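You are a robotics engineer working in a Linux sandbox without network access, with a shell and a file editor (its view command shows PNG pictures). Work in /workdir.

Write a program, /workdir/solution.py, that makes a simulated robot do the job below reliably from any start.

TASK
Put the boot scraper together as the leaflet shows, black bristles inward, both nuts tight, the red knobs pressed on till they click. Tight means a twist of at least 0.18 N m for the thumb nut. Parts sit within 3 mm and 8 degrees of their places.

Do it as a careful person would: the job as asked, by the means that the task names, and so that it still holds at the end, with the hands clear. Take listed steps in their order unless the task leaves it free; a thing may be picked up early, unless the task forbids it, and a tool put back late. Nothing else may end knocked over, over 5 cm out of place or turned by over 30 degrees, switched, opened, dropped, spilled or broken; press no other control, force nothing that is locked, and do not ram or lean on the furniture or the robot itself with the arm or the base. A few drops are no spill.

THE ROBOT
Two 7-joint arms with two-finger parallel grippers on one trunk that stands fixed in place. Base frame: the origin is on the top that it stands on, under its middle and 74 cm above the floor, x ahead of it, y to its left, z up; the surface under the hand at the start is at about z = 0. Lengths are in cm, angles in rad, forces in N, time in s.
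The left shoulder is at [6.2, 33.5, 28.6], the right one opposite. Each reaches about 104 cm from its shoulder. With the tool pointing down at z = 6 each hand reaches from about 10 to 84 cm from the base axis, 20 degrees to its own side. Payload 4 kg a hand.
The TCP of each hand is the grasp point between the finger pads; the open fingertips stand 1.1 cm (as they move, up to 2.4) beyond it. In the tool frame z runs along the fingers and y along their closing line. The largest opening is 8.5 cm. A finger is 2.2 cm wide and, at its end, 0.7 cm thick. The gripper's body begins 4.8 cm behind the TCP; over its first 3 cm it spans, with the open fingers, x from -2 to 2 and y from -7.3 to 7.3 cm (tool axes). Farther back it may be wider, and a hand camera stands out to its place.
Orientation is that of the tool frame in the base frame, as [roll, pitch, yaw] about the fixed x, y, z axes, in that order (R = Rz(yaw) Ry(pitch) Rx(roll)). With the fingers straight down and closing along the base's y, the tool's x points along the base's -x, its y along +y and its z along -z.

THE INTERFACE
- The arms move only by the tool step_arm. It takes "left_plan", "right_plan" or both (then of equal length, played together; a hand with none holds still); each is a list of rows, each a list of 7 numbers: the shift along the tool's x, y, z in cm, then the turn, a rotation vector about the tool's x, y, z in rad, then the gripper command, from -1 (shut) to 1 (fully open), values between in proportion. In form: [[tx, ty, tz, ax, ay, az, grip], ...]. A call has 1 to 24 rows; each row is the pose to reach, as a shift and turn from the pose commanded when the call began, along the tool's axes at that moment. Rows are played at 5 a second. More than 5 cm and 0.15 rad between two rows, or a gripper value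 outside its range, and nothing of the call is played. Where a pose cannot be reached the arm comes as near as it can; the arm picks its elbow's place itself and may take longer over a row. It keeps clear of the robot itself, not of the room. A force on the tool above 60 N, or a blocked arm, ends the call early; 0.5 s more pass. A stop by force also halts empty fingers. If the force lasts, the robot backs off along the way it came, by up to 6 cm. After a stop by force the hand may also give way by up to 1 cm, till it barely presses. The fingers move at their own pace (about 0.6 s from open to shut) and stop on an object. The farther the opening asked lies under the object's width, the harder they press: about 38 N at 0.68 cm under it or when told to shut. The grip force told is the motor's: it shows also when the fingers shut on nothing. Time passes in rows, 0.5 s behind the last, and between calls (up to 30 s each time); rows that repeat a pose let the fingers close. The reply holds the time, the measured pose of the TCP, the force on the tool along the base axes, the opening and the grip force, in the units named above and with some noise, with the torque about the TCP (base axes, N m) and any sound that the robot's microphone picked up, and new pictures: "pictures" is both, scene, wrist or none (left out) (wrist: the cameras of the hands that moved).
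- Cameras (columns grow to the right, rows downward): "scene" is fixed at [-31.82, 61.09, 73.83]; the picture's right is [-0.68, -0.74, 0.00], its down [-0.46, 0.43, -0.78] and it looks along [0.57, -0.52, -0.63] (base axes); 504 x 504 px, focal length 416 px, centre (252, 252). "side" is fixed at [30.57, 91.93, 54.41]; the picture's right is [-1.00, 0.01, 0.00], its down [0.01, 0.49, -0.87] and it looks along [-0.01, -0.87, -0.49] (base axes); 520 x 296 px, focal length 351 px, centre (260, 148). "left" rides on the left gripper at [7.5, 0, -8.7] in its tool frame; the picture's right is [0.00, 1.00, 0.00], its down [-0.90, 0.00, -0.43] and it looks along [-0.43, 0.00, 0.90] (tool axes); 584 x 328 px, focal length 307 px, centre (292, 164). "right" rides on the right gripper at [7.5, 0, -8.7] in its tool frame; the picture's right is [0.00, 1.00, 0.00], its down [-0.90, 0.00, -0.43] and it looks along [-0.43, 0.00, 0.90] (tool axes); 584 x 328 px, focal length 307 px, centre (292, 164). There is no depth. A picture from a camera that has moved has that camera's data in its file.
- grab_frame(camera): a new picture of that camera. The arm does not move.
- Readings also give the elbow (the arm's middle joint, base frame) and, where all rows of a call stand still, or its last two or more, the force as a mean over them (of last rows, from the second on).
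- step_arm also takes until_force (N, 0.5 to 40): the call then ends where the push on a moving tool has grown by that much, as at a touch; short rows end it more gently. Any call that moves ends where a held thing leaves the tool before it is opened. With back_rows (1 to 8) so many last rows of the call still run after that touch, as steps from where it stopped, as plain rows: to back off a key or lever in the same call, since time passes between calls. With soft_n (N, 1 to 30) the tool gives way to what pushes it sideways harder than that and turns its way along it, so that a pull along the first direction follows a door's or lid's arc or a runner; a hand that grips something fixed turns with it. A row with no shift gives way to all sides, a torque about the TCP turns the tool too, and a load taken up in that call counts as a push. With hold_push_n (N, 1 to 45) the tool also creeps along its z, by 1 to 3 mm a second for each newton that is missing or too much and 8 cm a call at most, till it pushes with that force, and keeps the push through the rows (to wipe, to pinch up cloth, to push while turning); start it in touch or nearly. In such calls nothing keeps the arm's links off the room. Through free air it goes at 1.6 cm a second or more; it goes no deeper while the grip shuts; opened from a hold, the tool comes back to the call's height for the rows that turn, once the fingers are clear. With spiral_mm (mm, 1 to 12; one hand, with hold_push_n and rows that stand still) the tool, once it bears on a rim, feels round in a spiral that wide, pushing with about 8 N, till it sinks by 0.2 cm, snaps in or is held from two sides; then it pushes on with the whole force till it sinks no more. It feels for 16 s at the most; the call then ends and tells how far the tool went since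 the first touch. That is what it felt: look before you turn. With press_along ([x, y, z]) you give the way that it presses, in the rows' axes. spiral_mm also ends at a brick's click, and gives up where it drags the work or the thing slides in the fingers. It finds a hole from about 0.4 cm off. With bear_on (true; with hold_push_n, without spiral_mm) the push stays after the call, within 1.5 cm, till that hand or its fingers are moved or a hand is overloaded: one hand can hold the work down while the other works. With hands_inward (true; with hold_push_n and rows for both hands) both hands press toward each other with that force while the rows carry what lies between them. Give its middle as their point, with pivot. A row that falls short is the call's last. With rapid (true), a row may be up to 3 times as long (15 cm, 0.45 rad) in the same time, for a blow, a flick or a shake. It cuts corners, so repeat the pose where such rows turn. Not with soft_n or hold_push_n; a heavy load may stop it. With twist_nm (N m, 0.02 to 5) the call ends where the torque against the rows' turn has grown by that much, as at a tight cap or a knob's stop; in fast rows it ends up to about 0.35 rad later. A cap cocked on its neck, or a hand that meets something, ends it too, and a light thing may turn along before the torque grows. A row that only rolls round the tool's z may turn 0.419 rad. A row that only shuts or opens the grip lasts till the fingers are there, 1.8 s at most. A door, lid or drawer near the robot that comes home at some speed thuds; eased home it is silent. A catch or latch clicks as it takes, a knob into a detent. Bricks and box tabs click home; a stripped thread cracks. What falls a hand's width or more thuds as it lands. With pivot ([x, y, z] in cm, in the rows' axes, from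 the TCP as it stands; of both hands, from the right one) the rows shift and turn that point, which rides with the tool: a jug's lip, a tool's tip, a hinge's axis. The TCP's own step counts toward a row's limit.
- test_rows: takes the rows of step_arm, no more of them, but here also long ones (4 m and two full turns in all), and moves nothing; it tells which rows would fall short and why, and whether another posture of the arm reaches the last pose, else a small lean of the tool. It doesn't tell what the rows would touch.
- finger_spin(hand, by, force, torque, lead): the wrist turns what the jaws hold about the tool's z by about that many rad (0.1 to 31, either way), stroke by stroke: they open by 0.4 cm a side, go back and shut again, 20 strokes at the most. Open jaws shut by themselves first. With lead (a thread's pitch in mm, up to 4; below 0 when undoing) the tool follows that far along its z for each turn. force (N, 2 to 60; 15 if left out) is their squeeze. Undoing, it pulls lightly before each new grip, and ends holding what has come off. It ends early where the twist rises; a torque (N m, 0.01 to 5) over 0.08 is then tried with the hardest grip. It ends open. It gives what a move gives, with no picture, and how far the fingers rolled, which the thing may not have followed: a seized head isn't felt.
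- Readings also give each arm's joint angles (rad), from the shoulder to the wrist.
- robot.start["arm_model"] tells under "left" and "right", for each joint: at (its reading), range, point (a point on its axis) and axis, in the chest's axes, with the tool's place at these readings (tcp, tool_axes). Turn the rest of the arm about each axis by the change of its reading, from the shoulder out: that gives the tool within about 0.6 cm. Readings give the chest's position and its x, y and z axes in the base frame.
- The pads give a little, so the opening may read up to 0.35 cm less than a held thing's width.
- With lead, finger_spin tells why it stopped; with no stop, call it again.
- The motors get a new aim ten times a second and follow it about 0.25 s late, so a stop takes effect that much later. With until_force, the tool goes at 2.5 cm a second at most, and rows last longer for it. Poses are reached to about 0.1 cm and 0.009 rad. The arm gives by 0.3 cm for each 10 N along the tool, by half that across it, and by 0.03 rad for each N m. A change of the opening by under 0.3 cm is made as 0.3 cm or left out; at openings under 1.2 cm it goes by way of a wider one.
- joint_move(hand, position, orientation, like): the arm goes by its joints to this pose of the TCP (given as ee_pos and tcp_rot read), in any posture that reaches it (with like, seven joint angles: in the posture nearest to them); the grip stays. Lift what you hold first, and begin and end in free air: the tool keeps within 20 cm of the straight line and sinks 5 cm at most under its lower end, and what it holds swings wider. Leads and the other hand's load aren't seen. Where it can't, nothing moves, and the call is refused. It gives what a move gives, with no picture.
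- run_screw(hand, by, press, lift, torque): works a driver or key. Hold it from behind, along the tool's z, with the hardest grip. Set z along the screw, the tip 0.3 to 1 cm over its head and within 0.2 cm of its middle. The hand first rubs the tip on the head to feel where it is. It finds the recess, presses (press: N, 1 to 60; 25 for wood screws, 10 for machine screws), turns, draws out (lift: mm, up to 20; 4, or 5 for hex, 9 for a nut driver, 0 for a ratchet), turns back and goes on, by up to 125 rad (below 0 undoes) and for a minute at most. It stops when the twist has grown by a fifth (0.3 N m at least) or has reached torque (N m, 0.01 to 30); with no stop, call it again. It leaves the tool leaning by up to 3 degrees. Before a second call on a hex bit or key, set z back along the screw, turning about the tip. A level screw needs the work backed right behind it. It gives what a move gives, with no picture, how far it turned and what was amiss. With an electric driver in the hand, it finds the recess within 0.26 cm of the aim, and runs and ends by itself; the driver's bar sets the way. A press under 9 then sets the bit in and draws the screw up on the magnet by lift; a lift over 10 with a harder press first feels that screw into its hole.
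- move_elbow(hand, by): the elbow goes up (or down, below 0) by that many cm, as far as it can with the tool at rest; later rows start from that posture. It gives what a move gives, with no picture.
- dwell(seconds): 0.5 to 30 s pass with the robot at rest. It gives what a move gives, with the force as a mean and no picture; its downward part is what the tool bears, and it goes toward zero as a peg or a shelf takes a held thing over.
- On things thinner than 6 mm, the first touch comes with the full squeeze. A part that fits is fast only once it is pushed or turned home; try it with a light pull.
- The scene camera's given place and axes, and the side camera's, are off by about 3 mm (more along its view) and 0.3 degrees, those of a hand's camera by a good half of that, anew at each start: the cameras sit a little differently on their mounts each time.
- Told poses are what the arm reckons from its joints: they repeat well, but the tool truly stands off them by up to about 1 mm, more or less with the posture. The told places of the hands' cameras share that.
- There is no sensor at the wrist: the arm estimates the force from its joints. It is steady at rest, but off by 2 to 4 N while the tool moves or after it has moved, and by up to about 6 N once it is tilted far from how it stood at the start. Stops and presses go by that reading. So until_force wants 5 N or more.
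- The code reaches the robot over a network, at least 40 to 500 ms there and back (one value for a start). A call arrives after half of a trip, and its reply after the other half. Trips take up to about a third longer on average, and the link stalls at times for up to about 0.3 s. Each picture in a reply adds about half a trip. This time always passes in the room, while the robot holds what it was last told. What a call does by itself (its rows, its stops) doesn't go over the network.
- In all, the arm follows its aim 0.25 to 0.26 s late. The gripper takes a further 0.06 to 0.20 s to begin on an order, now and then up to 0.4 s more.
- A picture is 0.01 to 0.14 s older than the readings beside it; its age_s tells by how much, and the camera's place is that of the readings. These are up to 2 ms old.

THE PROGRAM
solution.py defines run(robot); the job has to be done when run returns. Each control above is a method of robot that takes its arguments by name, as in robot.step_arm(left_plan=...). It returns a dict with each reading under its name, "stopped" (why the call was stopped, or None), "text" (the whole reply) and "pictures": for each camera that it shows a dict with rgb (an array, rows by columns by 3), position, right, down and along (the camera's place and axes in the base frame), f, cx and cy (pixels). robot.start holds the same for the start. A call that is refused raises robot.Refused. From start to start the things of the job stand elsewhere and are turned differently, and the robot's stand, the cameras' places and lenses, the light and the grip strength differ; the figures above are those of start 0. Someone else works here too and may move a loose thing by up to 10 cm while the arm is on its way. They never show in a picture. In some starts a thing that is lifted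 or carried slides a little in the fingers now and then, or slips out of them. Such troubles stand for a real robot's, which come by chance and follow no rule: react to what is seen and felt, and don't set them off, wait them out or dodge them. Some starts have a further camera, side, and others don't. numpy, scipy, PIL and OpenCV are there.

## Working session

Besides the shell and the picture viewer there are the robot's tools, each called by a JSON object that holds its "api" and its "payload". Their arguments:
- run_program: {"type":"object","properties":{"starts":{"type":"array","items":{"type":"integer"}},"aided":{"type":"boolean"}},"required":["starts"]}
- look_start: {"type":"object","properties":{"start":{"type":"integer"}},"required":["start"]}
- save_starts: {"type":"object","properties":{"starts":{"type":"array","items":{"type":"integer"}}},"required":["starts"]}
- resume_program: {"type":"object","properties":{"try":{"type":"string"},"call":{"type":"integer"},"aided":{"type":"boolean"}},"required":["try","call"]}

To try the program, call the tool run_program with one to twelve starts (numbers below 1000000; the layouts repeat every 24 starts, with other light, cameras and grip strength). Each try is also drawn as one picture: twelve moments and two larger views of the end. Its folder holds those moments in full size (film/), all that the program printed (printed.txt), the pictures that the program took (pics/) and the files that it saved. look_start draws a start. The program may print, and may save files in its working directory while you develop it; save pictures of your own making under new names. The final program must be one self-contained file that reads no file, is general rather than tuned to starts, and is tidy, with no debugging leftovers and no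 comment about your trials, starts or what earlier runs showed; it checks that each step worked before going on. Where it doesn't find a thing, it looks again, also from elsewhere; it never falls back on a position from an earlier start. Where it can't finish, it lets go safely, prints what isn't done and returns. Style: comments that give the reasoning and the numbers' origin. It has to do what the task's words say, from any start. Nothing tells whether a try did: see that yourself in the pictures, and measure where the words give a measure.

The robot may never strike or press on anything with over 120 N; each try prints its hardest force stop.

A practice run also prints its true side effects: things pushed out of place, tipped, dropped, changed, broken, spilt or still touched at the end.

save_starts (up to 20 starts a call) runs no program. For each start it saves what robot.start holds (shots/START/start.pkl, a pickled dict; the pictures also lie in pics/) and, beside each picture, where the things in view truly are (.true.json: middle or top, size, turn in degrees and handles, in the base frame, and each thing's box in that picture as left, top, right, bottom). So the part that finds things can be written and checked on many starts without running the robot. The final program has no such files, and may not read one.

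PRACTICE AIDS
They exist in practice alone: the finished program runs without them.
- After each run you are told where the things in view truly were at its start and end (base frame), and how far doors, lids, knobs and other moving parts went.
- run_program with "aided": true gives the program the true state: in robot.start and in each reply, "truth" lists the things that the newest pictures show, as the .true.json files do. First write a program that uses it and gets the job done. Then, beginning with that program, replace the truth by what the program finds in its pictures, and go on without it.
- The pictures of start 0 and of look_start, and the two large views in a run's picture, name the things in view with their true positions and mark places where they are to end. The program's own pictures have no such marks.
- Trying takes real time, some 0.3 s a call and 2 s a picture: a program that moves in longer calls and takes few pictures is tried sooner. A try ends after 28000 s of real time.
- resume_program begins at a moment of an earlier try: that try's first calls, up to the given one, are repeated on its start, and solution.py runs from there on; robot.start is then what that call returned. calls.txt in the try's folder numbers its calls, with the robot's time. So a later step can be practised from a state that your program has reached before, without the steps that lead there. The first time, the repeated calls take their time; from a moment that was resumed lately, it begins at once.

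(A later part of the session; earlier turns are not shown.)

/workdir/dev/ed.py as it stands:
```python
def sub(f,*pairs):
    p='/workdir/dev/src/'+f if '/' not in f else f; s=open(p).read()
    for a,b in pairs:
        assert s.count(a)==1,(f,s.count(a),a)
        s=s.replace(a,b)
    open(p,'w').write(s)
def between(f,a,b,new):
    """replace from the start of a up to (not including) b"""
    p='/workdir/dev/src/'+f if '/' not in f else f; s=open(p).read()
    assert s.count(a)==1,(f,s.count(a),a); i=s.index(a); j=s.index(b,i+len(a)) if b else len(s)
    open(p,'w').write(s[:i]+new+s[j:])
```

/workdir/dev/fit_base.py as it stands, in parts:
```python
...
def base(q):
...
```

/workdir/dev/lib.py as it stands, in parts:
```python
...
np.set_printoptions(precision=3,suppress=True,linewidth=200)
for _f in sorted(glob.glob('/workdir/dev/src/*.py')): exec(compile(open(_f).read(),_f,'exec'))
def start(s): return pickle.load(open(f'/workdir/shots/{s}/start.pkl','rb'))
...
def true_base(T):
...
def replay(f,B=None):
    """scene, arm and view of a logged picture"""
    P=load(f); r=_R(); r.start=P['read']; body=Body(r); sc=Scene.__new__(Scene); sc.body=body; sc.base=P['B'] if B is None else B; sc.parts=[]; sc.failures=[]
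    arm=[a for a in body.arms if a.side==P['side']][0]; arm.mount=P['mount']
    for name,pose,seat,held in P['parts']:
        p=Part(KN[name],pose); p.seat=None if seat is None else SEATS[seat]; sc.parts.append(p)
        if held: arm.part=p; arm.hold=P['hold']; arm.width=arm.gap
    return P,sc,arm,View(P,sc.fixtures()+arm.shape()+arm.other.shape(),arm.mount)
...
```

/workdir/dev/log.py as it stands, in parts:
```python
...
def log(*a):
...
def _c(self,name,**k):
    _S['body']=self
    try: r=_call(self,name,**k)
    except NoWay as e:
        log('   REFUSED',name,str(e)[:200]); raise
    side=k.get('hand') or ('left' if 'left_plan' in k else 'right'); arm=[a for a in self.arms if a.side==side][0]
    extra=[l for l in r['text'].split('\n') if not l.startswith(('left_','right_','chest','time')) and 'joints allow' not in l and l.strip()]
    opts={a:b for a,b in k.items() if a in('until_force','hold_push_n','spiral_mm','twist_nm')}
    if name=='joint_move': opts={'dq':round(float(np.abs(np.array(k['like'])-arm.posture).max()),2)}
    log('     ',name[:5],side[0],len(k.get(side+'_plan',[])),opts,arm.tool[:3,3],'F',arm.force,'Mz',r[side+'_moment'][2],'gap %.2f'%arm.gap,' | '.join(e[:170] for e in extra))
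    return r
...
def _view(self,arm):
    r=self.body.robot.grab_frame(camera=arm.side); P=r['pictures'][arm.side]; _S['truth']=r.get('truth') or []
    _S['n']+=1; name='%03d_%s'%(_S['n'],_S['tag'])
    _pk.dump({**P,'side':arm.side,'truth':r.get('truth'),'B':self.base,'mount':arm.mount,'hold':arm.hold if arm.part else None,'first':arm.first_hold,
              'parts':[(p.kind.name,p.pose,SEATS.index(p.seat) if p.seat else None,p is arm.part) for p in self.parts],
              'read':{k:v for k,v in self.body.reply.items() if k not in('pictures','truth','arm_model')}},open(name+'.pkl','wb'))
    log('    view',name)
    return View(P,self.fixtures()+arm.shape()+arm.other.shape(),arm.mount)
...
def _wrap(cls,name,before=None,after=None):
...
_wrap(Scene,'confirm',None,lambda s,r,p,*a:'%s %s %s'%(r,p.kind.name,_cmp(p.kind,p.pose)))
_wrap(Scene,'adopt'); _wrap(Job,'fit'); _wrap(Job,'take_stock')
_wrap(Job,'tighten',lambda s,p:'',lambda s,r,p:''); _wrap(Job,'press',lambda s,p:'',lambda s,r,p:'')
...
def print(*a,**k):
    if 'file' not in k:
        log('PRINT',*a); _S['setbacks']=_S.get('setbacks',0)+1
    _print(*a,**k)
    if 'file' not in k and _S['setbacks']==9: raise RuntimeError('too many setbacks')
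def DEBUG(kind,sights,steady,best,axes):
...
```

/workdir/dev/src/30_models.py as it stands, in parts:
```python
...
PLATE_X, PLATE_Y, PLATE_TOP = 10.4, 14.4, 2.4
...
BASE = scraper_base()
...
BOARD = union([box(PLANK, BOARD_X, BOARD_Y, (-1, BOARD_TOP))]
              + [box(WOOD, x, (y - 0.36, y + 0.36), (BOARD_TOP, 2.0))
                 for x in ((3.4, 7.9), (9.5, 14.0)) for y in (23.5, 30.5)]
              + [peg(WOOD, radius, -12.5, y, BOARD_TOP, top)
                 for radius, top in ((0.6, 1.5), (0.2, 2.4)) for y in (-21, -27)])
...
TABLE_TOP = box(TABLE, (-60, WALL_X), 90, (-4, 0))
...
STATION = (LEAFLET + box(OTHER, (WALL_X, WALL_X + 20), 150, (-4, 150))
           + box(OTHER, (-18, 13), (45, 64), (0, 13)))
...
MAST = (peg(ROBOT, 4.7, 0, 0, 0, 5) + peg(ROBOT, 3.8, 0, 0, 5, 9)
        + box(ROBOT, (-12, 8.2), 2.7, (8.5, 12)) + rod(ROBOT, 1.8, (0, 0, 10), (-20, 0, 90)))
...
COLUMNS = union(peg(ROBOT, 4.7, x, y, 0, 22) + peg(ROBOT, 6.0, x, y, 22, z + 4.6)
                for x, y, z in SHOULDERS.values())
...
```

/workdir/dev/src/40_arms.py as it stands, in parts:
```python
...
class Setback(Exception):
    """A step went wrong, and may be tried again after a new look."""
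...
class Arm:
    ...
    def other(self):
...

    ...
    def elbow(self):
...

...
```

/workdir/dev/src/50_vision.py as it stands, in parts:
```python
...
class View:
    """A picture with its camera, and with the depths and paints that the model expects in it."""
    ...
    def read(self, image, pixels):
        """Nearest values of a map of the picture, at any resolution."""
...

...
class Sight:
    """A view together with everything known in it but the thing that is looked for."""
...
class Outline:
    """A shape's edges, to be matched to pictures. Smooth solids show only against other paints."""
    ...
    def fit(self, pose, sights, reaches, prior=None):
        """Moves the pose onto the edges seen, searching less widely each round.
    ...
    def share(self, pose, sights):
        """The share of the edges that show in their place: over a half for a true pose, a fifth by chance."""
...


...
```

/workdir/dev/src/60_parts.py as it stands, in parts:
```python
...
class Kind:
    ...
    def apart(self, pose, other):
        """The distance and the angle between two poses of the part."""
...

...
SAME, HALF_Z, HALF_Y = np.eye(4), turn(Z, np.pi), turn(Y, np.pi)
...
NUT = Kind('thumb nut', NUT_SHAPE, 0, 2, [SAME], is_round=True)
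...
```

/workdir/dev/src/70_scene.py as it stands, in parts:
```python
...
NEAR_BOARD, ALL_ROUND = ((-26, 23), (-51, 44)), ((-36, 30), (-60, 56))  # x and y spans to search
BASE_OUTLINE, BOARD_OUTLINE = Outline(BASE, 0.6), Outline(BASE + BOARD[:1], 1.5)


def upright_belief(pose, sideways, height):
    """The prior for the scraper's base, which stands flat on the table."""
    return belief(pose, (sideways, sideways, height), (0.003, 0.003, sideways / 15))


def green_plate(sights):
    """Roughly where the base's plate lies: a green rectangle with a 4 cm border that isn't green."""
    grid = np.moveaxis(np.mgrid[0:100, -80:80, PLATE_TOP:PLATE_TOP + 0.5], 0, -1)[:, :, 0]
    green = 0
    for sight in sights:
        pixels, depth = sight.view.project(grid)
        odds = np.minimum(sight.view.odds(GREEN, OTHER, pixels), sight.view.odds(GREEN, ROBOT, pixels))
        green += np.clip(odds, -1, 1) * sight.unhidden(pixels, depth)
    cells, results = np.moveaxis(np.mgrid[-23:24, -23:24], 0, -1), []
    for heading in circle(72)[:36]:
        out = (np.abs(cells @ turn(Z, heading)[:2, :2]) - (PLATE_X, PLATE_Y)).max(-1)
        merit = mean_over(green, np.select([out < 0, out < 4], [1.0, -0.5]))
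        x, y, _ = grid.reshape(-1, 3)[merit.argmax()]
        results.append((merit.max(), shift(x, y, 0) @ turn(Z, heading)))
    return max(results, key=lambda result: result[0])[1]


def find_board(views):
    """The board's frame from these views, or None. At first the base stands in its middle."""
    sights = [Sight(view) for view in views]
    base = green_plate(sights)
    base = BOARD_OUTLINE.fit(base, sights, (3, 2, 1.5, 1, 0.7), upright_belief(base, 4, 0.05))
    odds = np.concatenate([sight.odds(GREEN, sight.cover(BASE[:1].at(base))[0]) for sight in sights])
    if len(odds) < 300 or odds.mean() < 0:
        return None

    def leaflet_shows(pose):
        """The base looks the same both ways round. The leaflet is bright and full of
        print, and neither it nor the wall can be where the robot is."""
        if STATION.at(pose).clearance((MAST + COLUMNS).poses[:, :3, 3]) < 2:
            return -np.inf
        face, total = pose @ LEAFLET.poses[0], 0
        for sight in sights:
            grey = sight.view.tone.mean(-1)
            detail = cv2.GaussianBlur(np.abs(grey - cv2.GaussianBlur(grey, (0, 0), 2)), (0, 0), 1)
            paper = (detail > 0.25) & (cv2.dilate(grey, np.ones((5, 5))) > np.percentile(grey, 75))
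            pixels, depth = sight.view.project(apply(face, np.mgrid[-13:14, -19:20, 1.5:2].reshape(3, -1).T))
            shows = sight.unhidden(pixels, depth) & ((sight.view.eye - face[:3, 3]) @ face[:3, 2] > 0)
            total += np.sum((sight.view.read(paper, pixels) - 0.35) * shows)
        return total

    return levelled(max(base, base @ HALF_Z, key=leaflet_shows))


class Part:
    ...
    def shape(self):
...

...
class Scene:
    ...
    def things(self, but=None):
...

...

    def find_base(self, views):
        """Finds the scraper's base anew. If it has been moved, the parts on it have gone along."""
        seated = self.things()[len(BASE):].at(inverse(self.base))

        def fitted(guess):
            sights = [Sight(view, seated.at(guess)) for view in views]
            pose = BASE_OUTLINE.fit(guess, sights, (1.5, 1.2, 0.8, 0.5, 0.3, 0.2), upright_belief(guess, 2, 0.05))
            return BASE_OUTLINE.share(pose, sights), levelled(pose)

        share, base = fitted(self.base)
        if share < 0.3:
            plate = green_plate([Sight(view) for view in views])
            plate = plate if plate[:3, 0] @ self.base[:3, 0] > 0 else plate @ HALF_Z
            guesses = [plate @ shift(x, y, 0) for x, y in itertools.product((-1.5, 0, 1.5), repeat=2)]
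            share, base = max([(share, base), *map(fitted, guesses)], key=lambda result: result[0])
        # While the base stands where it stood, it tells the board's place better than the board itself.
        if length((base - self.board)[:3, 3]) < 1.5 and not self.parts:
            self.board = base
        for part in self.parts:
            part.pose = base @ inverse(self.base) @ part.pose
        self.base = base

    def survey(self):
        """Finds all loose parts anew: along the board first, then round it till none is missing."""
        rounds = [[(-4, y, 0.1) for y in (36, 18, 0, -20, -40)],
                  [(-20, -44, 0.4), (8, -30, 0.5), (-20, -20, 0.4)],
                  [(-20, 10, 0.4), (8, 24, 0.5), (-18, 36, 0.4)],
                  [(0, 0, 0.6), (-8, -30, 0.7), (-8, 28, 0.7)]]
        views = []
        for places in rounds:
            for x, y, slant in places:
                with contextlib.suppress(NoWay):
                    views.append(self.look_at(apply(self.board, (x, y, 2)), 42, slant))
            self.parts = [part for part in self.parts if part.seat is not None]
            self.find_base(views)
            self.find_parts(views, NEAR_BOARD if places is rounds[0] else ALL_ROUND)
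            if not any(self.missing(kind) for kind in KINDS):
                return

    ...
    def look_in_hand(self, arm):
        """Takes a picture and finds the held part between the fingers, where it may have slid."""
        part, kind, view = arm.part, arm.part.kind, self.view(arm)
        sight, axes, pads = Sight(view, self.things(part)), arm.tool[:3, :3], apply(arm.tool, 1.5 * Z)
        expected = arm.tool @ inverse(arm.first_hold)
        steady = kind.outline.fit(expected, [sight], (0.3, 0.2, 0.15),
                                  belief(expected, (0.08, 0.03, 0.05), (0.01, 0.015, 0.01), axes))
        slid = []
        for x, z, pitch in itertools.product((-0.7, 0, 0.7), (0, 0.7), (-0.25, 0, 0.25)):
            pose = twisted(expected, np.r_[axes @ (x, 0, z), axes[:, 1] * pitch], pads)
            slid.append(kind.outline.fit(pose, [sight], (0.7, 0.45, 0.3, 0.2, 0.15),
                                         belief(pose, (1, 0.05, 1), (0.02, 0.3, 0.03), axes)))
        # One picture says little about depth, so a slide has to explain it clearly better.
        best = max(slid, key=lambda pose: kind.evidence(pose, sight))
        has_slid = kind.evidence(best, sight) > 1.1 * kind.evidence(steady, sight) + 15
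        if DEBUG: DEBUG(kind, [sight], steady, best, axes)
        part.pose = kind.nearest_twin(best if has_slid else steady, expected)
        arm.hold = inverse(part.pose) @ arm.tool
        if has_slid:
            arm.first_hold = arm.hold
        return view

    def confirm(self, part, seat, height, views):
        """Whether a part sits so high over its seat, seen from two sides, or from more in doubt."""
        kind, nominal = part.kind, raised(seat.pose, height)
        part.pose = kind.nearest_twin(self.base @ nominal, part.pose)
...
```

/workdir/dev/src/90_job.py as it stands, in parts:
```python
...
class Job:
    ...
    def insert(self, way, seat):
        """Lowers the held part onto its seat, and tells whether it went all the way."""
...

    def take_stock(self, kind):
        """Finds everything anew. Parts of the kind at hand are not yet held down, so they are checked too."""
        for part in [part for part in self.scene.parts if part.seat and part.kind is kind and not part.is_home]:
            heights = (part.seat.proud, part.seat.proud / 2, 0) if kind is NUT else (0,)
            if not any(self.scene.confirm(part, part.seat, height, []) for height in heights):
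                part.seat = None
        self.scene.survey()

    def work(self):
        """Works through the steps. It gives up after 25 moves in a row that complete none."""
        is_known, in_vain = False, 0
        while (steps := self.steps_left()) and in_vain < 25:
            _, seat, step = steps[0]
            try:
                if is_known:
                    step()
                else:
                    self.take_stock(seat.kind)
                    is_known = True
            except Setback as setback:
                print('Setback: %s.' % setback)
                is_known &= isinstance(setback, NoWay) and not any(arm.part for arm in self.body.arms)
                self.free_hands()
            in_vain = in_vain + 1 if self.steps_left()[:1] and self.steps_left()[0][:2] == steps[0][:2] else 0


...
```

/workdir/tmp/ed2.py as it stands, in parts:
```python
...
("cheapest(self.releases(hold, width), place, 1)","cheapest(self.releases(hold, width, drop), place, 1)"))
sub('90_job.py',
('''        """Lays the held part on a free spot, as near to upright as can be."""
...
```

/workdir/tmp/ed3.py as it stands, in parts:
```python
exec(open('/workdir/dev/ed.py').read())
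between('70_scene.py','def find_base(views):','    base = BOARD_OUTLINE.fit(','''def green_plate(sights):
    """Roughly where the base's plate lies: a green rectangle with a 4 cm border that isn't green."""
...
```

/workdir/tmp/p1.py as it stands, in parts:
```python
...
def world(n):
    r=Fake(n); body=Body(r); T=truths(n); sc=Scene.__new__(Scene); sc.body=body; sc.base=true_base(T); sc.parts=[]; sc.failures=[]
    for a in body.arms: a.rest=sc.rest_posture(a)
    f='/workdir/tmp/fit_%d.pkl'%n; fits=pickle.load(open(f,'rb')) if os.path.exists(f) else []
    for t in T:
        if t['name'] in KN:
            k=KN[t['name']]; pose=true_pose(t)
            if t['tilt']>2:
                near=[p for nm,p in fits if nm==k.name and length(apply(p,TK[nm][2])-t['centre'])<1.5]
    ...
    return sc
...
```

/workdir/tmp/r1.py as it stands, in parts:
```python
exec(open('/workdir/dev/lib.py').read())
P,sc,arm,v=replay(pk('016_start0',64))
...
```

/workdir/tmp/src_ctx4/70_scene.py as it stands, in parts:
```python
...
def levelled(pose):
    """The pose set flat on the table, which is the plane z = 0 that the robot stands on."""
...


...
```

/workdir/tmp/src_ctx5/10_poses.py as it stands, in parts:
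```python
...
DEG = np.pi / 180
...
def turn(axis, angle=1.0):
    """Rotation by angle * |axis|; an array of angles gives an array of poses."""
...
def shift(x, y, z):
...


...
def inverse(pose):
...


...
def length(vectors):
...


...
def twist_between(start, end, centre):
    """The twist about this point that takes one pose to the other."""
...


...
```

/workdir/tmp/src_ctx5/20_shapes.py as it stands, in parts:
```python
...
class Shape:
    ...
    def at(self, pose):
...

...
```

```bash
cd /workdir; export OMP_NUM_THREADS=1; cat > tmp/ed4.py <<'E'
exec(open('/workdir/dev/ed.py').read())
between('90_job.py','    def take_stock(self, kind):','    def work(self):','''    def take_stock(self, kind):
        """Finds everything anew. Parts of the kind at hand are not yet held down, so they are checked too."""
        self.scene.survey()
        for part in [part for part in self.scene.parts if part.seat and part.kind is kind and not part.is_home]:
            heights = (part.seat.proud, part.seat.proud / 2, 0) if kind is NUT else (0,)
            if not any(self.scene.confirm(part, part.seat, height, []) for height in heights):
                part.seat = None
                self.scene.survey()

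''')
sub('70_scene.py',("""        if has_slid:
            arm.first_hold = arm.hold
        return view
""","""        if has_slid:
            arm.first_hold = arm.hold
            distance, angle = kind.apart(part.pose, expected)
            if distance > 1.0 or angle > 10 * DEG:  # too far to be measured well; it is better taken anew
                raise Setback('a %s has slid in the fingers' % kind.name)
        return view
"""))
sub('/workdir/dev/lib.py',("sc.base=P['B'] if B is None else B; sc.parts","sc.base=P['B'] if B is None else B; sc.board=P.get('board',sc.base); sc.parts"))
sub('/workdir/tmp/p1.py',("sc.base=true_base(T);","sc.board=sc.base=true_base(T);"))
sub('/workdir/dev/log.py',("'B':self.base,","'B':self.base,'board':self.board,"),("_S['setbacks']==9","_S['setbacks']==25"),
 ("'gap %.2f'%arm.gap,","'gap %.2f'%arm.gap,'el',arm.elbow.round(),"),
 ("_wrap(Scene,'adopt');","_wrap(Scene,'adopt'); _wrap(Job,'tuck_in',lambda s,*a:'');"))
E
python3 tmp/ed4.py; cat > tmp/h3.py <<'E'
import sys,time; sys.path.insert(0,'/workdir/dev')
from lib import *
import re
for run in sys.argv[1:]:
    fs=sorted(glob.glob('/workdir/runs/%s/*_survey.pkl'%run)); groups=[]
    for f in fs:
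        n=int(f.split('/')[-1][:3])
        if groups and n==groups[-1][-1][0]+1: groups[-1].append((n,f))
        else: groups.append([(n,f)])
    for g in groups:
        R=[replay(f) for n,f in g[:5]]; views=[r[3] for r in R]; T=[t for r in R for t in r[0]['truth'] if 'base' in t['name']]
        out=[]
        for d,a in (((0,0,0),0),((1.2,-1,0),3),((6,-5,0),20),((-3,2,0),-10)):
            P,sc,arm,_=replay(g[0][1]); sc.parts=[p for p in sc.parts if p.seat]; B=sc.base
            m=shift(*d)@B@turn(Z,a*DEG)@inverse(B); sc.base=m@B
            for p in sc.parts: p.pose=m@p.pose
            t0=time.time(); sc.find_base(views); seated=sc.things()[len(BASE):]
            out.append('%s %.1f sh %.2f (%.1fs)'%(sc.base[:2,3].round(2),np.arctan2(sc.base[1,0],sc.base[0,0])/DEG,BASE_OUTLINE.share(sc.base,[Sight(v,seated) for v in views]),time.time()-t0))
        print(run,g[0][0],len(sc.parts),T[0]['centre'][:2],T[0]['yaw'],' | '.join(out))
E
python3 tmp/h3.py 016_start22 016_start4 016_start1 016_start6
```

```text
016_start22 1 0 [34.0, 1.0] -90.0 [34.07  0.92] 0.1 sh 0.74 (0.5s) | [34.07  0.92] 0.1 sh 0.74 (0.4s) | [34.07  0.92] 0.1 sh 0.74 (4.0s) | [34.07  0.92] 0.1 sh 0.74 (3.9s)
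016_start22 16 0 [34.0, 1.0] -90.0 [34.15  0.99] -0.0 sh 0.66 (0.3s) | [34.48  1.03] 2.2 sh 0.40 (0.3s) | [34.15  0.99] -0.0 sh 0.66 (3.0s) | [34.15  0.99] -0.0 sh 0.66 (3.0s)
016_start22 24 0 [34.0, 1.0] -90.0 [34.17  1.17] 0.0 sh 0.70 (0.5s) | [34.44  1.04] 2.1 sh 0.36 (0.5s) | [34.17  1.17] 0.0 sh 0.70 (4.6s) | [34.17  1.17] 0.0 sh 0.70 (4.6s)
016_start22 62 0 [35.7, 1.5] -95.0 [34.69  1.68] -0.2 sh 0.39 (0.5s) | [35.51  0.72] 1.2 sh 0.32 (0.5s) | [35.82  1.55] -5.1 sh 0.61 (4.3s) | [35.82  1.55] -5.1 sh 0.61 (4.4s)
016_start22 70 0 [35.7, 1.5] -95.0 [34.87  1.71] -0.6 sh 0.38 (0.5s) | [35.89  1.03] -0.5 sh 0.35 (0.5s) | [35.82  1.52] -5.2 sh 0.63 (4.6s) | [35.82  1.52] -5.2 sh 0.63 (4.7s)
016_start22 87 0 [35.5, 1.3] -95.0 [35.66  1.45] -4.5 sh 0.65 (0.5s) | [35.66  1.43] -4.8 sh 0.67 (0.5s) | [35.66  1.43] -4.8 sh 0.67 (4.4s) | [35.66  1.43] -4.8 sh 0.67 (4.4s)
016_start22 108 1 [35.5, 1.3] -95.0 [35.64  1.36] -4.8 sh 0.70 (0.4s) | [35.91  1.36] -3.3 sh 0.41 (0.4s) | [35.64  1.37] -4.8 sh 0.70 (3.7s) | [35.64  1.37] -4.8 sh 0.70 (3.7s)
016_start4 1 0 [34.0, 1.0] -90.0 [33.91  1.08] 0.2 sh 0.68 (0.4s) | [33.91  1.08] 0.2 sh 0.68 (0.4s) | [33.91  1.08] 0.2 sh 0.68 (3.4s) | [33.91  1.08] 0.2 sh 0.68 (3.4s)
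016_start4 60 6 [34.0, 1.0] -90.0 [33.98  1.19] 0.1 sh 0.68 (0.3s) | [33.97  1.19] 0.1 sh 0.68 (0.3s) | [33.99  1.18] 0.0 sh 0.68 (2.4s) | [33.99  1.18] 0.0 sh 0.68 (2.4s)
016_start4 103 9 [34.0, 1.0] -90.0 [34.09  1.12] 0.1 sh 0.60 (0.3s) | [34.09  1.13] 0.1 sh 0.60 (0.3s) | [25.56 55.42] 90.4 sh 0.30 (0.9s) | [25.77 55.42] -89.6 sh 0.30 (0.8s)
016_start1 1 0 [51.0, -4.0] 180.0 [50.91 -4.05] -90.0 sh 0.71 (0.3s) | [50.91 -4.05] -90.0 sh 0.71 (3.0s) | [50.91 -4.05] -90.0 sh 0.71 (3.1s) | [50.91 -4.05] -90.0 sh 0.71 (3.1s)
016_start1 19 1 [51.0, -4.0] 180.0 [50.9  -3.97] -90.0 sh 0.72 (0.3s) | [50.92 -4.2 ] -88.9 sh 0.49 (0.3s) | [50.9  -3.97] -90.0 sh 0.72 (2.4s) | [50.9  -3.97] -90.0 sh 0.72 (2.4s)
016_start1 31 1 [51.0, -4.0] 180.0 [50.89 -3.95] -90.1 sh 0.68 (0.3s) | [50.86 -4.15] -88.7 sh 0.44 (0.3s) | [50.89 -3.95] -90.1 sh 0.68 (3.0s) | [50.89 -3.95] -90.1 sh 0.68 (3.0s)
016_start1 79 2 [51.0, -4.0] 180.0 [50.91 -3.98] -90.0 sh 0.67 (0.3s) | [51.06 -4.62] -87.2 sh 0.35 (0.3s) | [50.91 -3.99] -90.0 sh 0.67 (2.2s) | [50.91 -3.99] -90.0 sh 0.67 (2.3s)
016_start1 122 6 [51.0, -4.0] -180.0 [50.88 -3.97] -89.9 sh 0.62 (0.3s) | [50.89 -4.06] -89.3 sh 0.55 (0.3s) | [50.88 -3.97] -89.9 sh 0.63 (2.8s) | [50.88 -3.97] -89.9 sh 0.63 (2.9s)
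016_start6 1 0 [34.0, 11.0] -90.0 [33.98 10.9 ] -0.0 sh 0.73 (0.4s) | [33.98 10.89] -0.0 sh 0.73 (0.4s) | [33.98 10.9 ] -0.0 sh 0.73 (3.6s) | [33.98 10.9 ] -0.0 sh 0.73 (3.5s)
016_start6 9 0 [34.0, 11.0] -90.0 [34.11 11.04] -0.0 sh 0.66 (0.5s) | [34.11 11.04] -0.0 sh 0.66 (0.5s) | [34.11 11.04] -0.0 sh 0.66 (4.3s) | [34.11 11.04] -0.0 sh 0.66 (4.3s)
```

```bash
cd /workdir; export OMP_NUM_THREADS=1; cat > tmp/ed5.py <<'E'
exec(open('/workdir/dev/ed.py').read())
between('70_scene.py','    def find_base(self, views):','        # While the base stands','''    def find_base(self, views):
        """Finds the scraper's base anew. If it has been moved, the parts on it have gone along."""
        seated = self.things()[len(BASE):].at(inverse(self.base))

        def fitted(pose):
            for reaches in ((1.5, 1.2, 0.8), (0.8, 0.5, 0.3, 0.2)):
                sights = [Sight(view, seated.at(pose)) for view in views]
                pose = BASE_OUTLINE.fit(pose, sights, reaches, upright_belief(pose, 2, 0.05))
            return BASE_OUTLINE.share(pose, sights), levelled(pose)

        share, base = fitted(self.base)
        if share < 0.57:
            plate = green_plate([Sight(view, seated.at(self.base)) for view in views], self.base[:3, 3], 28)
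            plate = plate if plate[:3, 0] @ self.base[:3, 0] > 0 else plate @ HALF_Z
            guesses = [pose @ turn(Z, angle * DEG) for pose in (base, plate) for angle in (0, -3, 3, -6, 6)]
            share, base = max([(share, base), *map(fitted, guesses)], key=lambda result: result[0])
''')
sub('70_scene.py',('''def green_plate(sights):
    """Roughly where the base's plate lies: a green rectangle with a 4 cm border that isn't green."""
    grid = np.moveaxis(np.mgrid[0:100, -80:80, PLATE_TOP:PLATE_TOP + 0.5], 0, -1)[:, :, 0]
''','''def green_plate(sights, middle, reach):
    """Roughly where in a square the base's plate lies: a green rectangle with a 4 cm border that isn't green."""
    grid = np.moveaxis(np.mgrid[-reach:reach, -reach:reach, 0:1], 0, -1)[:, :, 0] + middle + PLATE_TOP * Z
'''),("base = green_plate(sights)\n","base = green_plate(sights, 50 * X, 70)  # all that the arms reach\n"))
E
python3 tmp/ed5.py; python3 tmp/h3.py 016_start22 016_start4 016_start1 | cut -c1-220; cat tmp/t11.py
```

```text
016_start22 1 0 [34.0, 1.0] -90.0 [34.07  0.92] 0.1 sh 0.74 (0.6s) | [34.07  0.92] 0.1 sh 0.74 (0.5s) | [34.07  0.92] 0.1 sh 0.74 (5.1s) | [34.07  0.92] 0.1 sh 0.74 (4.9s)
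016_start22 16 0 [34.0, 1.0] -90.0 [34.15  0.99] 0.0 sh 0.66 (0.4s) | [34.15  0.99] 0.0 sh 0.66 (3.7s) | [34.15  0.99] 0.0 sh 0.66 (3.8s) | [34.15  0.99] 0.0 sh 0.66 (3.8s)
016_start22 24 0 [34.0, 1.0] -90.0 [34.17  1.17] 0.0 sh 0.70 (0.6s) | [34.17  1.17] 0.0 sh 0.70 (0.6s) | [34.17  1.17] 0.0 sh 0.70 (5.7s) | [34.17  1.17] 0.0 sh 0.70 (6.1s)
016_start22 62 0 [35.7, 1.5] -95.0 [35.82  1.55] -5.1 sh 0.61 (5.6s) | [35.82  1.55] -5.1 sh 0.61 (4.5s) | [35.82  1.55] -5.1 sh 0.61 (4.6s) | [35.82  1.55] -5.1 sh 0.61 (5.5s)
016_start22 70 0 [35.7, 1.5] -95.0 [35.82  1.53] -5.2 sh 0.63 (6.0s) | [35.82  1.53] -5.2 sh 0.63 (5.9s) | [35.82  1.53] -5.2 sh 0.63 (5.9s) | [35.82  1.53] -5.2 sh 0.63 (6.0s)
016_start22 87 0 [35.5, 1.3] -95.0 [35.67  1.44] -4.8 sh 0.66 (0.6s) | [35.66  1.43] -4.8 sh 0.67 (0.6s) | [35.66  1.43] -4.8 sh 0.67 (5.6s) | [35.66  1.43] -4.8 sh 0.67 (5.6s)
016_start22 108 1 [35.5, 1.3] -95.0 [35.64  1.37] -4.8 sh 0.70 (0.5s) | [35.64  1.37] -4.8 sh 0.70 (0.5s) | [35.64  1.37] -4.8 sh 0.70 (4.7s) | [35.64  1.37] -4.8 sh 0.70 (4.9s)
016_start4 1 0 [34.0, 1.0] -90.0 [33.91  1.08] 0.2 sh 0.68 (0.4s) | [33.91  1.08] 0.2 sh 0.68 (0.4s) | [33.91  1.08] 0.2 sh 0.68 (4.5s) | [33.91  1.08] 0.2 sh 0.68 (4.2s)
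016_start4 60 6 [34.0, 1.0] -90.0 [33.98  1.19] 0.1 sh 0.68 (0.3s) | [33.98  1.19] 0.1 sh 0.68 (0.3s) | [33.98  1.19] 0.1 sh 0.68 (3.2s) | [33.98  1.19] 0.1 sh 0.68 (3.4s)
016_start4 103 9 [34.0, 1.0] -90.0 [34.09  1.12] 0.1 sh 0.60 (0.4s) | [34.09  1.12] 0.1 sh 0.60 (0.4s) | [34.09  1.12] 0.1 sh 0.60 (3.9s) | [34.09  1.12] 0.1 sh 0.60 (3.8s)
016_start1 1 0 [51.0, -4.0] 180.0 [50.91 -4.05] -90.0 sh 0.71 (0.4s) | [50.9  -4.05] -90.0 sh 0.71 (3.8s) | [50.9  -4.05] -90.0 sh 0.71 (3.8s) | [50.9  -4.05] -90.0 sh 0.71 (3.9s)
016_start1 19 1 [51.0, -4.0] 180.0 [50.9  -3.97] -90.0 sh 0.72 (0.3s) | [50.91 -3.97] -90.0 sh 0.72 (0.3s) | [50.9  -3.97] -90.0 sh 0.72 (2.8s) | [50.9  -3.97] -90.0 sh 0.72 (3.0s)
016_start1 31 1 [51.0, -4.0] 180.0 [50.89 -3.95] -90.1 sh 0.68 (0.4s) | [50.89 -3.94] -90.1 sh 0.68 (0.3s) | [50.89 -3.95] -90.1 sh 0.68 (3.6s) | [50.89 -3.95] -90.1 sh 0.68 (3.6s)
016_start1 79 2 [51.0, -4.0] 180.0 [50.91 -3.99] -90.0 sh 0.67 (0.3s) | [50.92 -3.99] -89.9 sh 0.67 (2.8s) | [50.91 -3.99] -90.0 sh 0.67 (2.8s) | [50.91 -3.99] -90.0 sh 0.67 (2.8s)
016_start1 122 6 [51.0, -4.0] -180.0 [50.88 -3.97] -89.9 sh 0.62 (0.4s) | [50.88 -3.96] -89.9 sh 0.62 (0.4s) | [50.88 -3.97] -89.9 sh 0.62 (3.7s) | [50.88 -3.97] -89.9 sh 0.62 (3.8s)
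import sys,time; sys.path.insert(0,'/workdir/dev')
from lib import *
class R: pass
for s in range(int(sys.argv[1]),24,2):
    S=start(s); B=true_base(truths(s)); r=R(); r.start=S; body=Body(r); out=[]
    around = MAST + COLUMNS + union(arm.shape() for arm in body.arms) + box(TABLE, 70, 60, (-4, 0))
    V={k:View(p,around) for k,p in S['pictures'].items()}
    for keys in (V,['scene','left','right']):
        b=find_base([V[k] for k in keys])
        out.append(None if b is None else np.r_[(b-B)[:2,3],rotation_vector(inverse(B)@b)[2]/DEG].round(1))
    print(s,*out)
```

```bash
cd /workdir; export OMP_NUM_THREADS=1; sed -i 's/find_base/find_board/' tmp/t11.py; (python3 tmp/t11.py 0 > tmp/o0.txt &  python3 tmp/t11.py 1 > tmp/o1.txt; wait); cat tmp/o0.txt tmp/o1.txt | sort -n; cat > tmp/h4.py <<'E'
import sys,time; sys.path.insert(0,'/workdir/dev')
from lib import *
O=Outline(BOARD,0.8)
for run in sys.argv[1:]:
    fs=sorted(glob.glob('/workdir/runs/%s/*_survey.pkl'%run))[:5]
    R=[replay(f) for f in fs]; views=[r[3] for r in R]; sc=R[0][1]; B0=sc.board.copy(); sc.find_base(views); B=sc.base
    for v in views: pass
    sights=[]
    for P,s2,arm,v in R:
        s2.board=B0; v=View(P,(TABLE_TOP+STATION).at(B0)+MAST+COLUMNS+arm.shape()+arm.other.shape(),arm.mount); v.cells=[r for r in R if r[0] is P][0][3].cells; sights.append(Sight(v,BASE.at(B)))
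    p=O.fit(B0,sights,(1.2,.8,.5,.3,.2),upright_belief(B0,2,.05))
    print(run,twist_between(B,B0,B[:3,3])[[0,1,5]]*[1,1,57],twist_between(B,p,B[:3,3])[[0,1,5]]*[1,1,57],O.share(p,sights))
E
python3 tmp/h4.py 016_start22 016_start4 016_start1 016_start6 016_start5 016_start0
```

```text
0 [-0.   0.3  0. ] [-0.1  0.3  0. ]
1 [ 0.2 -0.2 -0. ] [ 0.2 -0.2 -0. ]
2 [ 0.2 -0.  -0.1] [ 0.2 -0.  -0.1]
3 [-0.3  0.2 -0.4] [-0.3  0.2 -0.4]
4 [-0.2  0.2  0.1] [-0.2  0.2  0. ]
5 [-0.2 -0.3  0.1] [-0.1 -0.3  0.1]
6 [ 0.1 -0.   0.2] [ 0.1 -0.   0. ]
7 [-0.1 -0.1  0.2] [-0.1 -0.1  0.2]
8 [ 0.1 -0.2  0.2] [ 0.1 -0.2  0.2]
9 [-0.1 -0.1 -0. ] [-0.1 -0.  -0. ]
10 [0.  0.1 0. ] [0.  0.1 0. ]
11 [-0.  0.  0.] [0.1 0.1 0. ]
12 [ 0.  -0.1  0.2] [-0.  -0.1  0.3]
13 [-0.  -0.1  0.3] [-0.1 -0.   0.2]
14 [-0.1 -0.1  0.2] [-0.1 -0.1  0.2]
15 [-0.1  0.1 -0.3] [-0.1  0.1 -0.3]
16 [-0.1  0.   0. ] [-0.1  0.   0. ]
17 [0.  0.  0.1] [0. 0. 0.]
18 [-0.2  0.   0.2] [-0.2  0.   0.2]
19 [ 0.  -0.   0.1] [ 0.  -0.   0.1]
20 [-0.   0.3 -0.1] [-0.   0.3 -0.1]
21 [ 0.1  0.3 -0.1] [ 0.1  0.3 -0.1]
22 [-0.1  0.1 -0. ] [-0.1  0.1 -0. ]
23 [ 0.1  0.3 -0. ] [ 0.1  0.3 -0.1]
016_start22 [-0.21   0.18  -0.064] [ 0.041  0.024 -0.061] 0.7316096737207807
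016_start4 [-0.089  0.066 -0.142] [ 0.071 -0.038 -0.057] 0.6686426869811611
016_start1 [ 0.29  -0.182 -0.058] [ 0.021 -0.047 -0.017] 0.7065156506330896
016_start6 [0.104 0.062 0.188] [0.064 0.063 0.039] 0.6975326175455372
016_start5 [-0.208 -0.379  0.004] [ 0.029 -0.015 -0.014] 0.7148203649811637
016_start0 [-0.18   0.371  0.106] [0.057 0.022 0.129] 0.7537239470892136
```

```bash
cd /workdir; export OMP_NUM_THREADS=1; cat > tmp/ed6.py <<'E'
exec(open('/workdir/dev/ed.py').read())
sub('70_scene.py',
("Outline(BASE + BOARD[:1], 1.5)\n","Outline(BOARD, 0.8)\n"),
("    base = BOARD_OUTLINE.fit(base, sights, (3, 2,","    base = Outline(BASE + BOARD[:1], 1.5).fit(base, sights, (3, 2,"),
("""        # While the base stands where it stood, it tells the board's place better than the board itself.
        if length((base - self.board)[:3, 3]) < 1.5 and not self.parts:
            self.board = base
""",""),
("""            self.find_base(views)
""","""            self.find_base(views)
            self.board = levelled(BOARD_OUTLINE.fit(self.board, [Sight(view, self.things()) for view in views],
                                                    (0.8, 0.5, 0.3, 0.2), upright_belief(self.board, 1, 0.05)))
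"""),
('"""The prior for the scraper\'s base, which stands flat on the table."""','"""The prior for the board or the scraper\'s base, which stand flat on the table."""'))
E
python3 tmp/ed6.py; cat > tmp/h4.py <<'E'
import sys,time; sys.path.insert(0,'/workdir/dev')
from lib import *
for run in sys.argv[1:]:
    fs=sorted(glob.glob('/workdir/runs/%s/*_survey.pkl'%run))[:5]
    R=[replay(f) for f in fs]; views=[r[3] for r in R]; sc=R[0][1]; B0=sc.board.copy(); sc.find_base(views); B=sc.base
    p=BOARD_OUTLINE.fit(B0,[Sight(v,sc.things()) for v in views],(.8,.5,.3,.2),upright_belief(B0,1,.05))
    print(run,twist_between(B,B0,B[:3,3])[[0,1,5]]*[1,1,57],twist_between(B,p,B[:3,3])[[0,1,5]]*[1,1,57])
E
python3 tmp/h4.py 016_start22 016_start4 016_start1 016_start6 016_start5 016_start0; (python3 tmp/p1.py 0 23 14 > tmp/o0.txt &  python3 tmp/p1.py 22 5 > tmp/o1.txt; wait); cat tmp/o0.txt tmp/o1.txt | cut -c1-200; dev/build.sh dev/log.py
```

```text
016_start22 [-0.21   0.18  -0.064] [ 0.04   0.033 -0.059]
016_start4 [-0.089  0.066 -0.142] [ 0.07  -0.035 -0.056]
016_start1 [ 0.29  -0.182 -0.058] [ 0.022 -0.046 -0.016]
016_start6 [0.104 0.062 0.188] [0.064 0.064 0.039]
016_start5 [-0.208 -0.379  0.004] [ 0.029 -0.02  -0.014]
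016_start0 [-0.18   0.371  0.106] [0.056 0.026 0.13 ]
start 0 13
  sole b tilt 92: l slant 50 open 1.4 cost 6.0 > board 26.2 slant 50 lean 0 at [-8. 32.] (3.0s)
         l slant 20 open 1.4 cost 1.5 > board 15.0 slant 58 lean 34 at [-12.  27.] (5.5s)
         r slant 0 open 1.4 cost 0.0 > seat 3.9 open 0.6 (0.5s)
  thumb  tilt 0: l slant 30 open 1.4 cost 0.0 > board 3.4 slant 15 lean 15 at [-12. -39.] (1.0s)
         l slant 0 open 1.4 cost 0.0 > seat 1.5 open 1.4 (0.9s)
start 23 13
  sole b tilt 90: l slant 50 open 1.4 cost 6.0 > board 26.4 slant 50 lean 0 at [-28.   1.] (3.0s)
         l slant 20 open 1.4 cost 1.5 > board 14.6 slant 58 lean 34 at [-12.  27.] (4.4s)
         r slant 0 open 1.4 cost 0.0 > seat 3.9 open 0.6 (0.5s)
  red kn tilt 41: l slant 21 open 1.4 cost 0.8 > board 4.1 slant 30 lean 15 at [-6. 24.] (1.4s)
         l slant 15 open 1.4 cost 0.8 > seat 1.5 open 1.4 (0.4s)
start 14 13
  sole b tilt 0: l slant 20 open 0.6 cost 0.5 > seat 3.2 open 0.9 (0.4s)
  sole b tilt 0: l slant 20 open 1.4 cost 0.5 > seat 5.2 open 0.6 (0.5s)
  sole b tilt 8: l slant 17 open 1.4 cost 0.5 > seat 5.6 open 0.6 (0.5s)
  thumb  tilt 0: l slant 30 open 1.4 cost 0.0 > board 2.9 slant 15 lean 15 at [  9. -21.] (0.9s)
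         l slant 0 open 1.4 cost 0.0 > seat 0.7 open 1.4 (0.6s)
  side b tilt 12: r slant 12 open 1.4 cost 0.0 > seat 0.6 open 1.4 (0.0s)
  side b tilt 168: r slant 12 open 1.4 cost 0.0 > seat 1.6 open 1.4 (0.1s)
  red kn tilt 0: l slant 15 open 1.4 cost 0.8 > seat 1.8 open 1.4 (0.3s)
  red kn tilt 179: l slant 31 open 1.4 cost 0.8 > board 25.2 slant 45 lean 15 at [  8. -25.] (1.6s)
         l slant 30 open 1.4 cost 1.6 > board 4.7 slant 45 lean 15 at [-6. 24.] (1.8s)
         l slant 15 open 1.4 cost 0.8 > seat 1.5 open 1.4 (0.4s)
start 22 13
  sole b tilt 6: r slant 6 open 1.4 cost 0.0 > seat 3.4 open 0.6 (0.3s)
  thumb  tilt 90: r slant 30 open 0.9 cost 0.8 > board 22.8 slant 15 lean 15 at [-5. 24.] (0.9s)
         r slant 15 open 1.4 cost 0.8 > board 13.3 slant 60 lean 15 at [-6. 30.] (1.2s)
         l slant 15 open 1.4 cost 0.0 > seat 2.3 open 0.9 (0.7s)
  side b tilt 0: r slant 20 open 1.4 cost 0.5 > seat 2.4 open 1.4 (0.1s)
  side b tilt 12: r slant 12 open 1.4 cost 0.0 > seat 0.8 open 1.4 (0.0s)
  red kn tilt 87: l slant 18 open 1.4 cost 0.0 > board 21.6 slant 15 lean 0 at [ -4. -24.] (1.2s)
         r slant 30 open 1.4 cost 1.6 > board 5.3 slant 45 lean 15 at [-6. 27.] (2.5s)
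         l slant 15 open 1.4 cost 0.8 > seat 1.5 open 1.4 (0.4s)
start 5 13
  sole b tilt 0: l slant 20 open 1.4 cost 0.5 > seat 5.3 open 0.6 (0.5s)
  sole b tilt 0: l slant 20 open 1.4 cost 0.5 > seat 5.6 open 0.6 (0.5s)
  red kn tilt 0: r slant 45 open 1.4 cost 1.6 > board 3.2 slant 30 lean 15 at [  0. -24.] (1.4s)
         r slant 0 open 1.4 cost 0.0 > seat 0.5 open 1.4 (0.4s)
  red kn tilt 89: r slant 46 open 1.4 cost 0.0 > board 23.7 slant 30 lean 15 at [-7. 23.] (1.2s)
         l slant 30 open 1.4 cost 0.8 > board 6.1 slant 30 lean 30 at [  9. -24.] (3.0s)
         r slant 0 open 1.4 cost 0.0 > seat 0.6 open 1.4 (0.4s)
2306 solution.py
```

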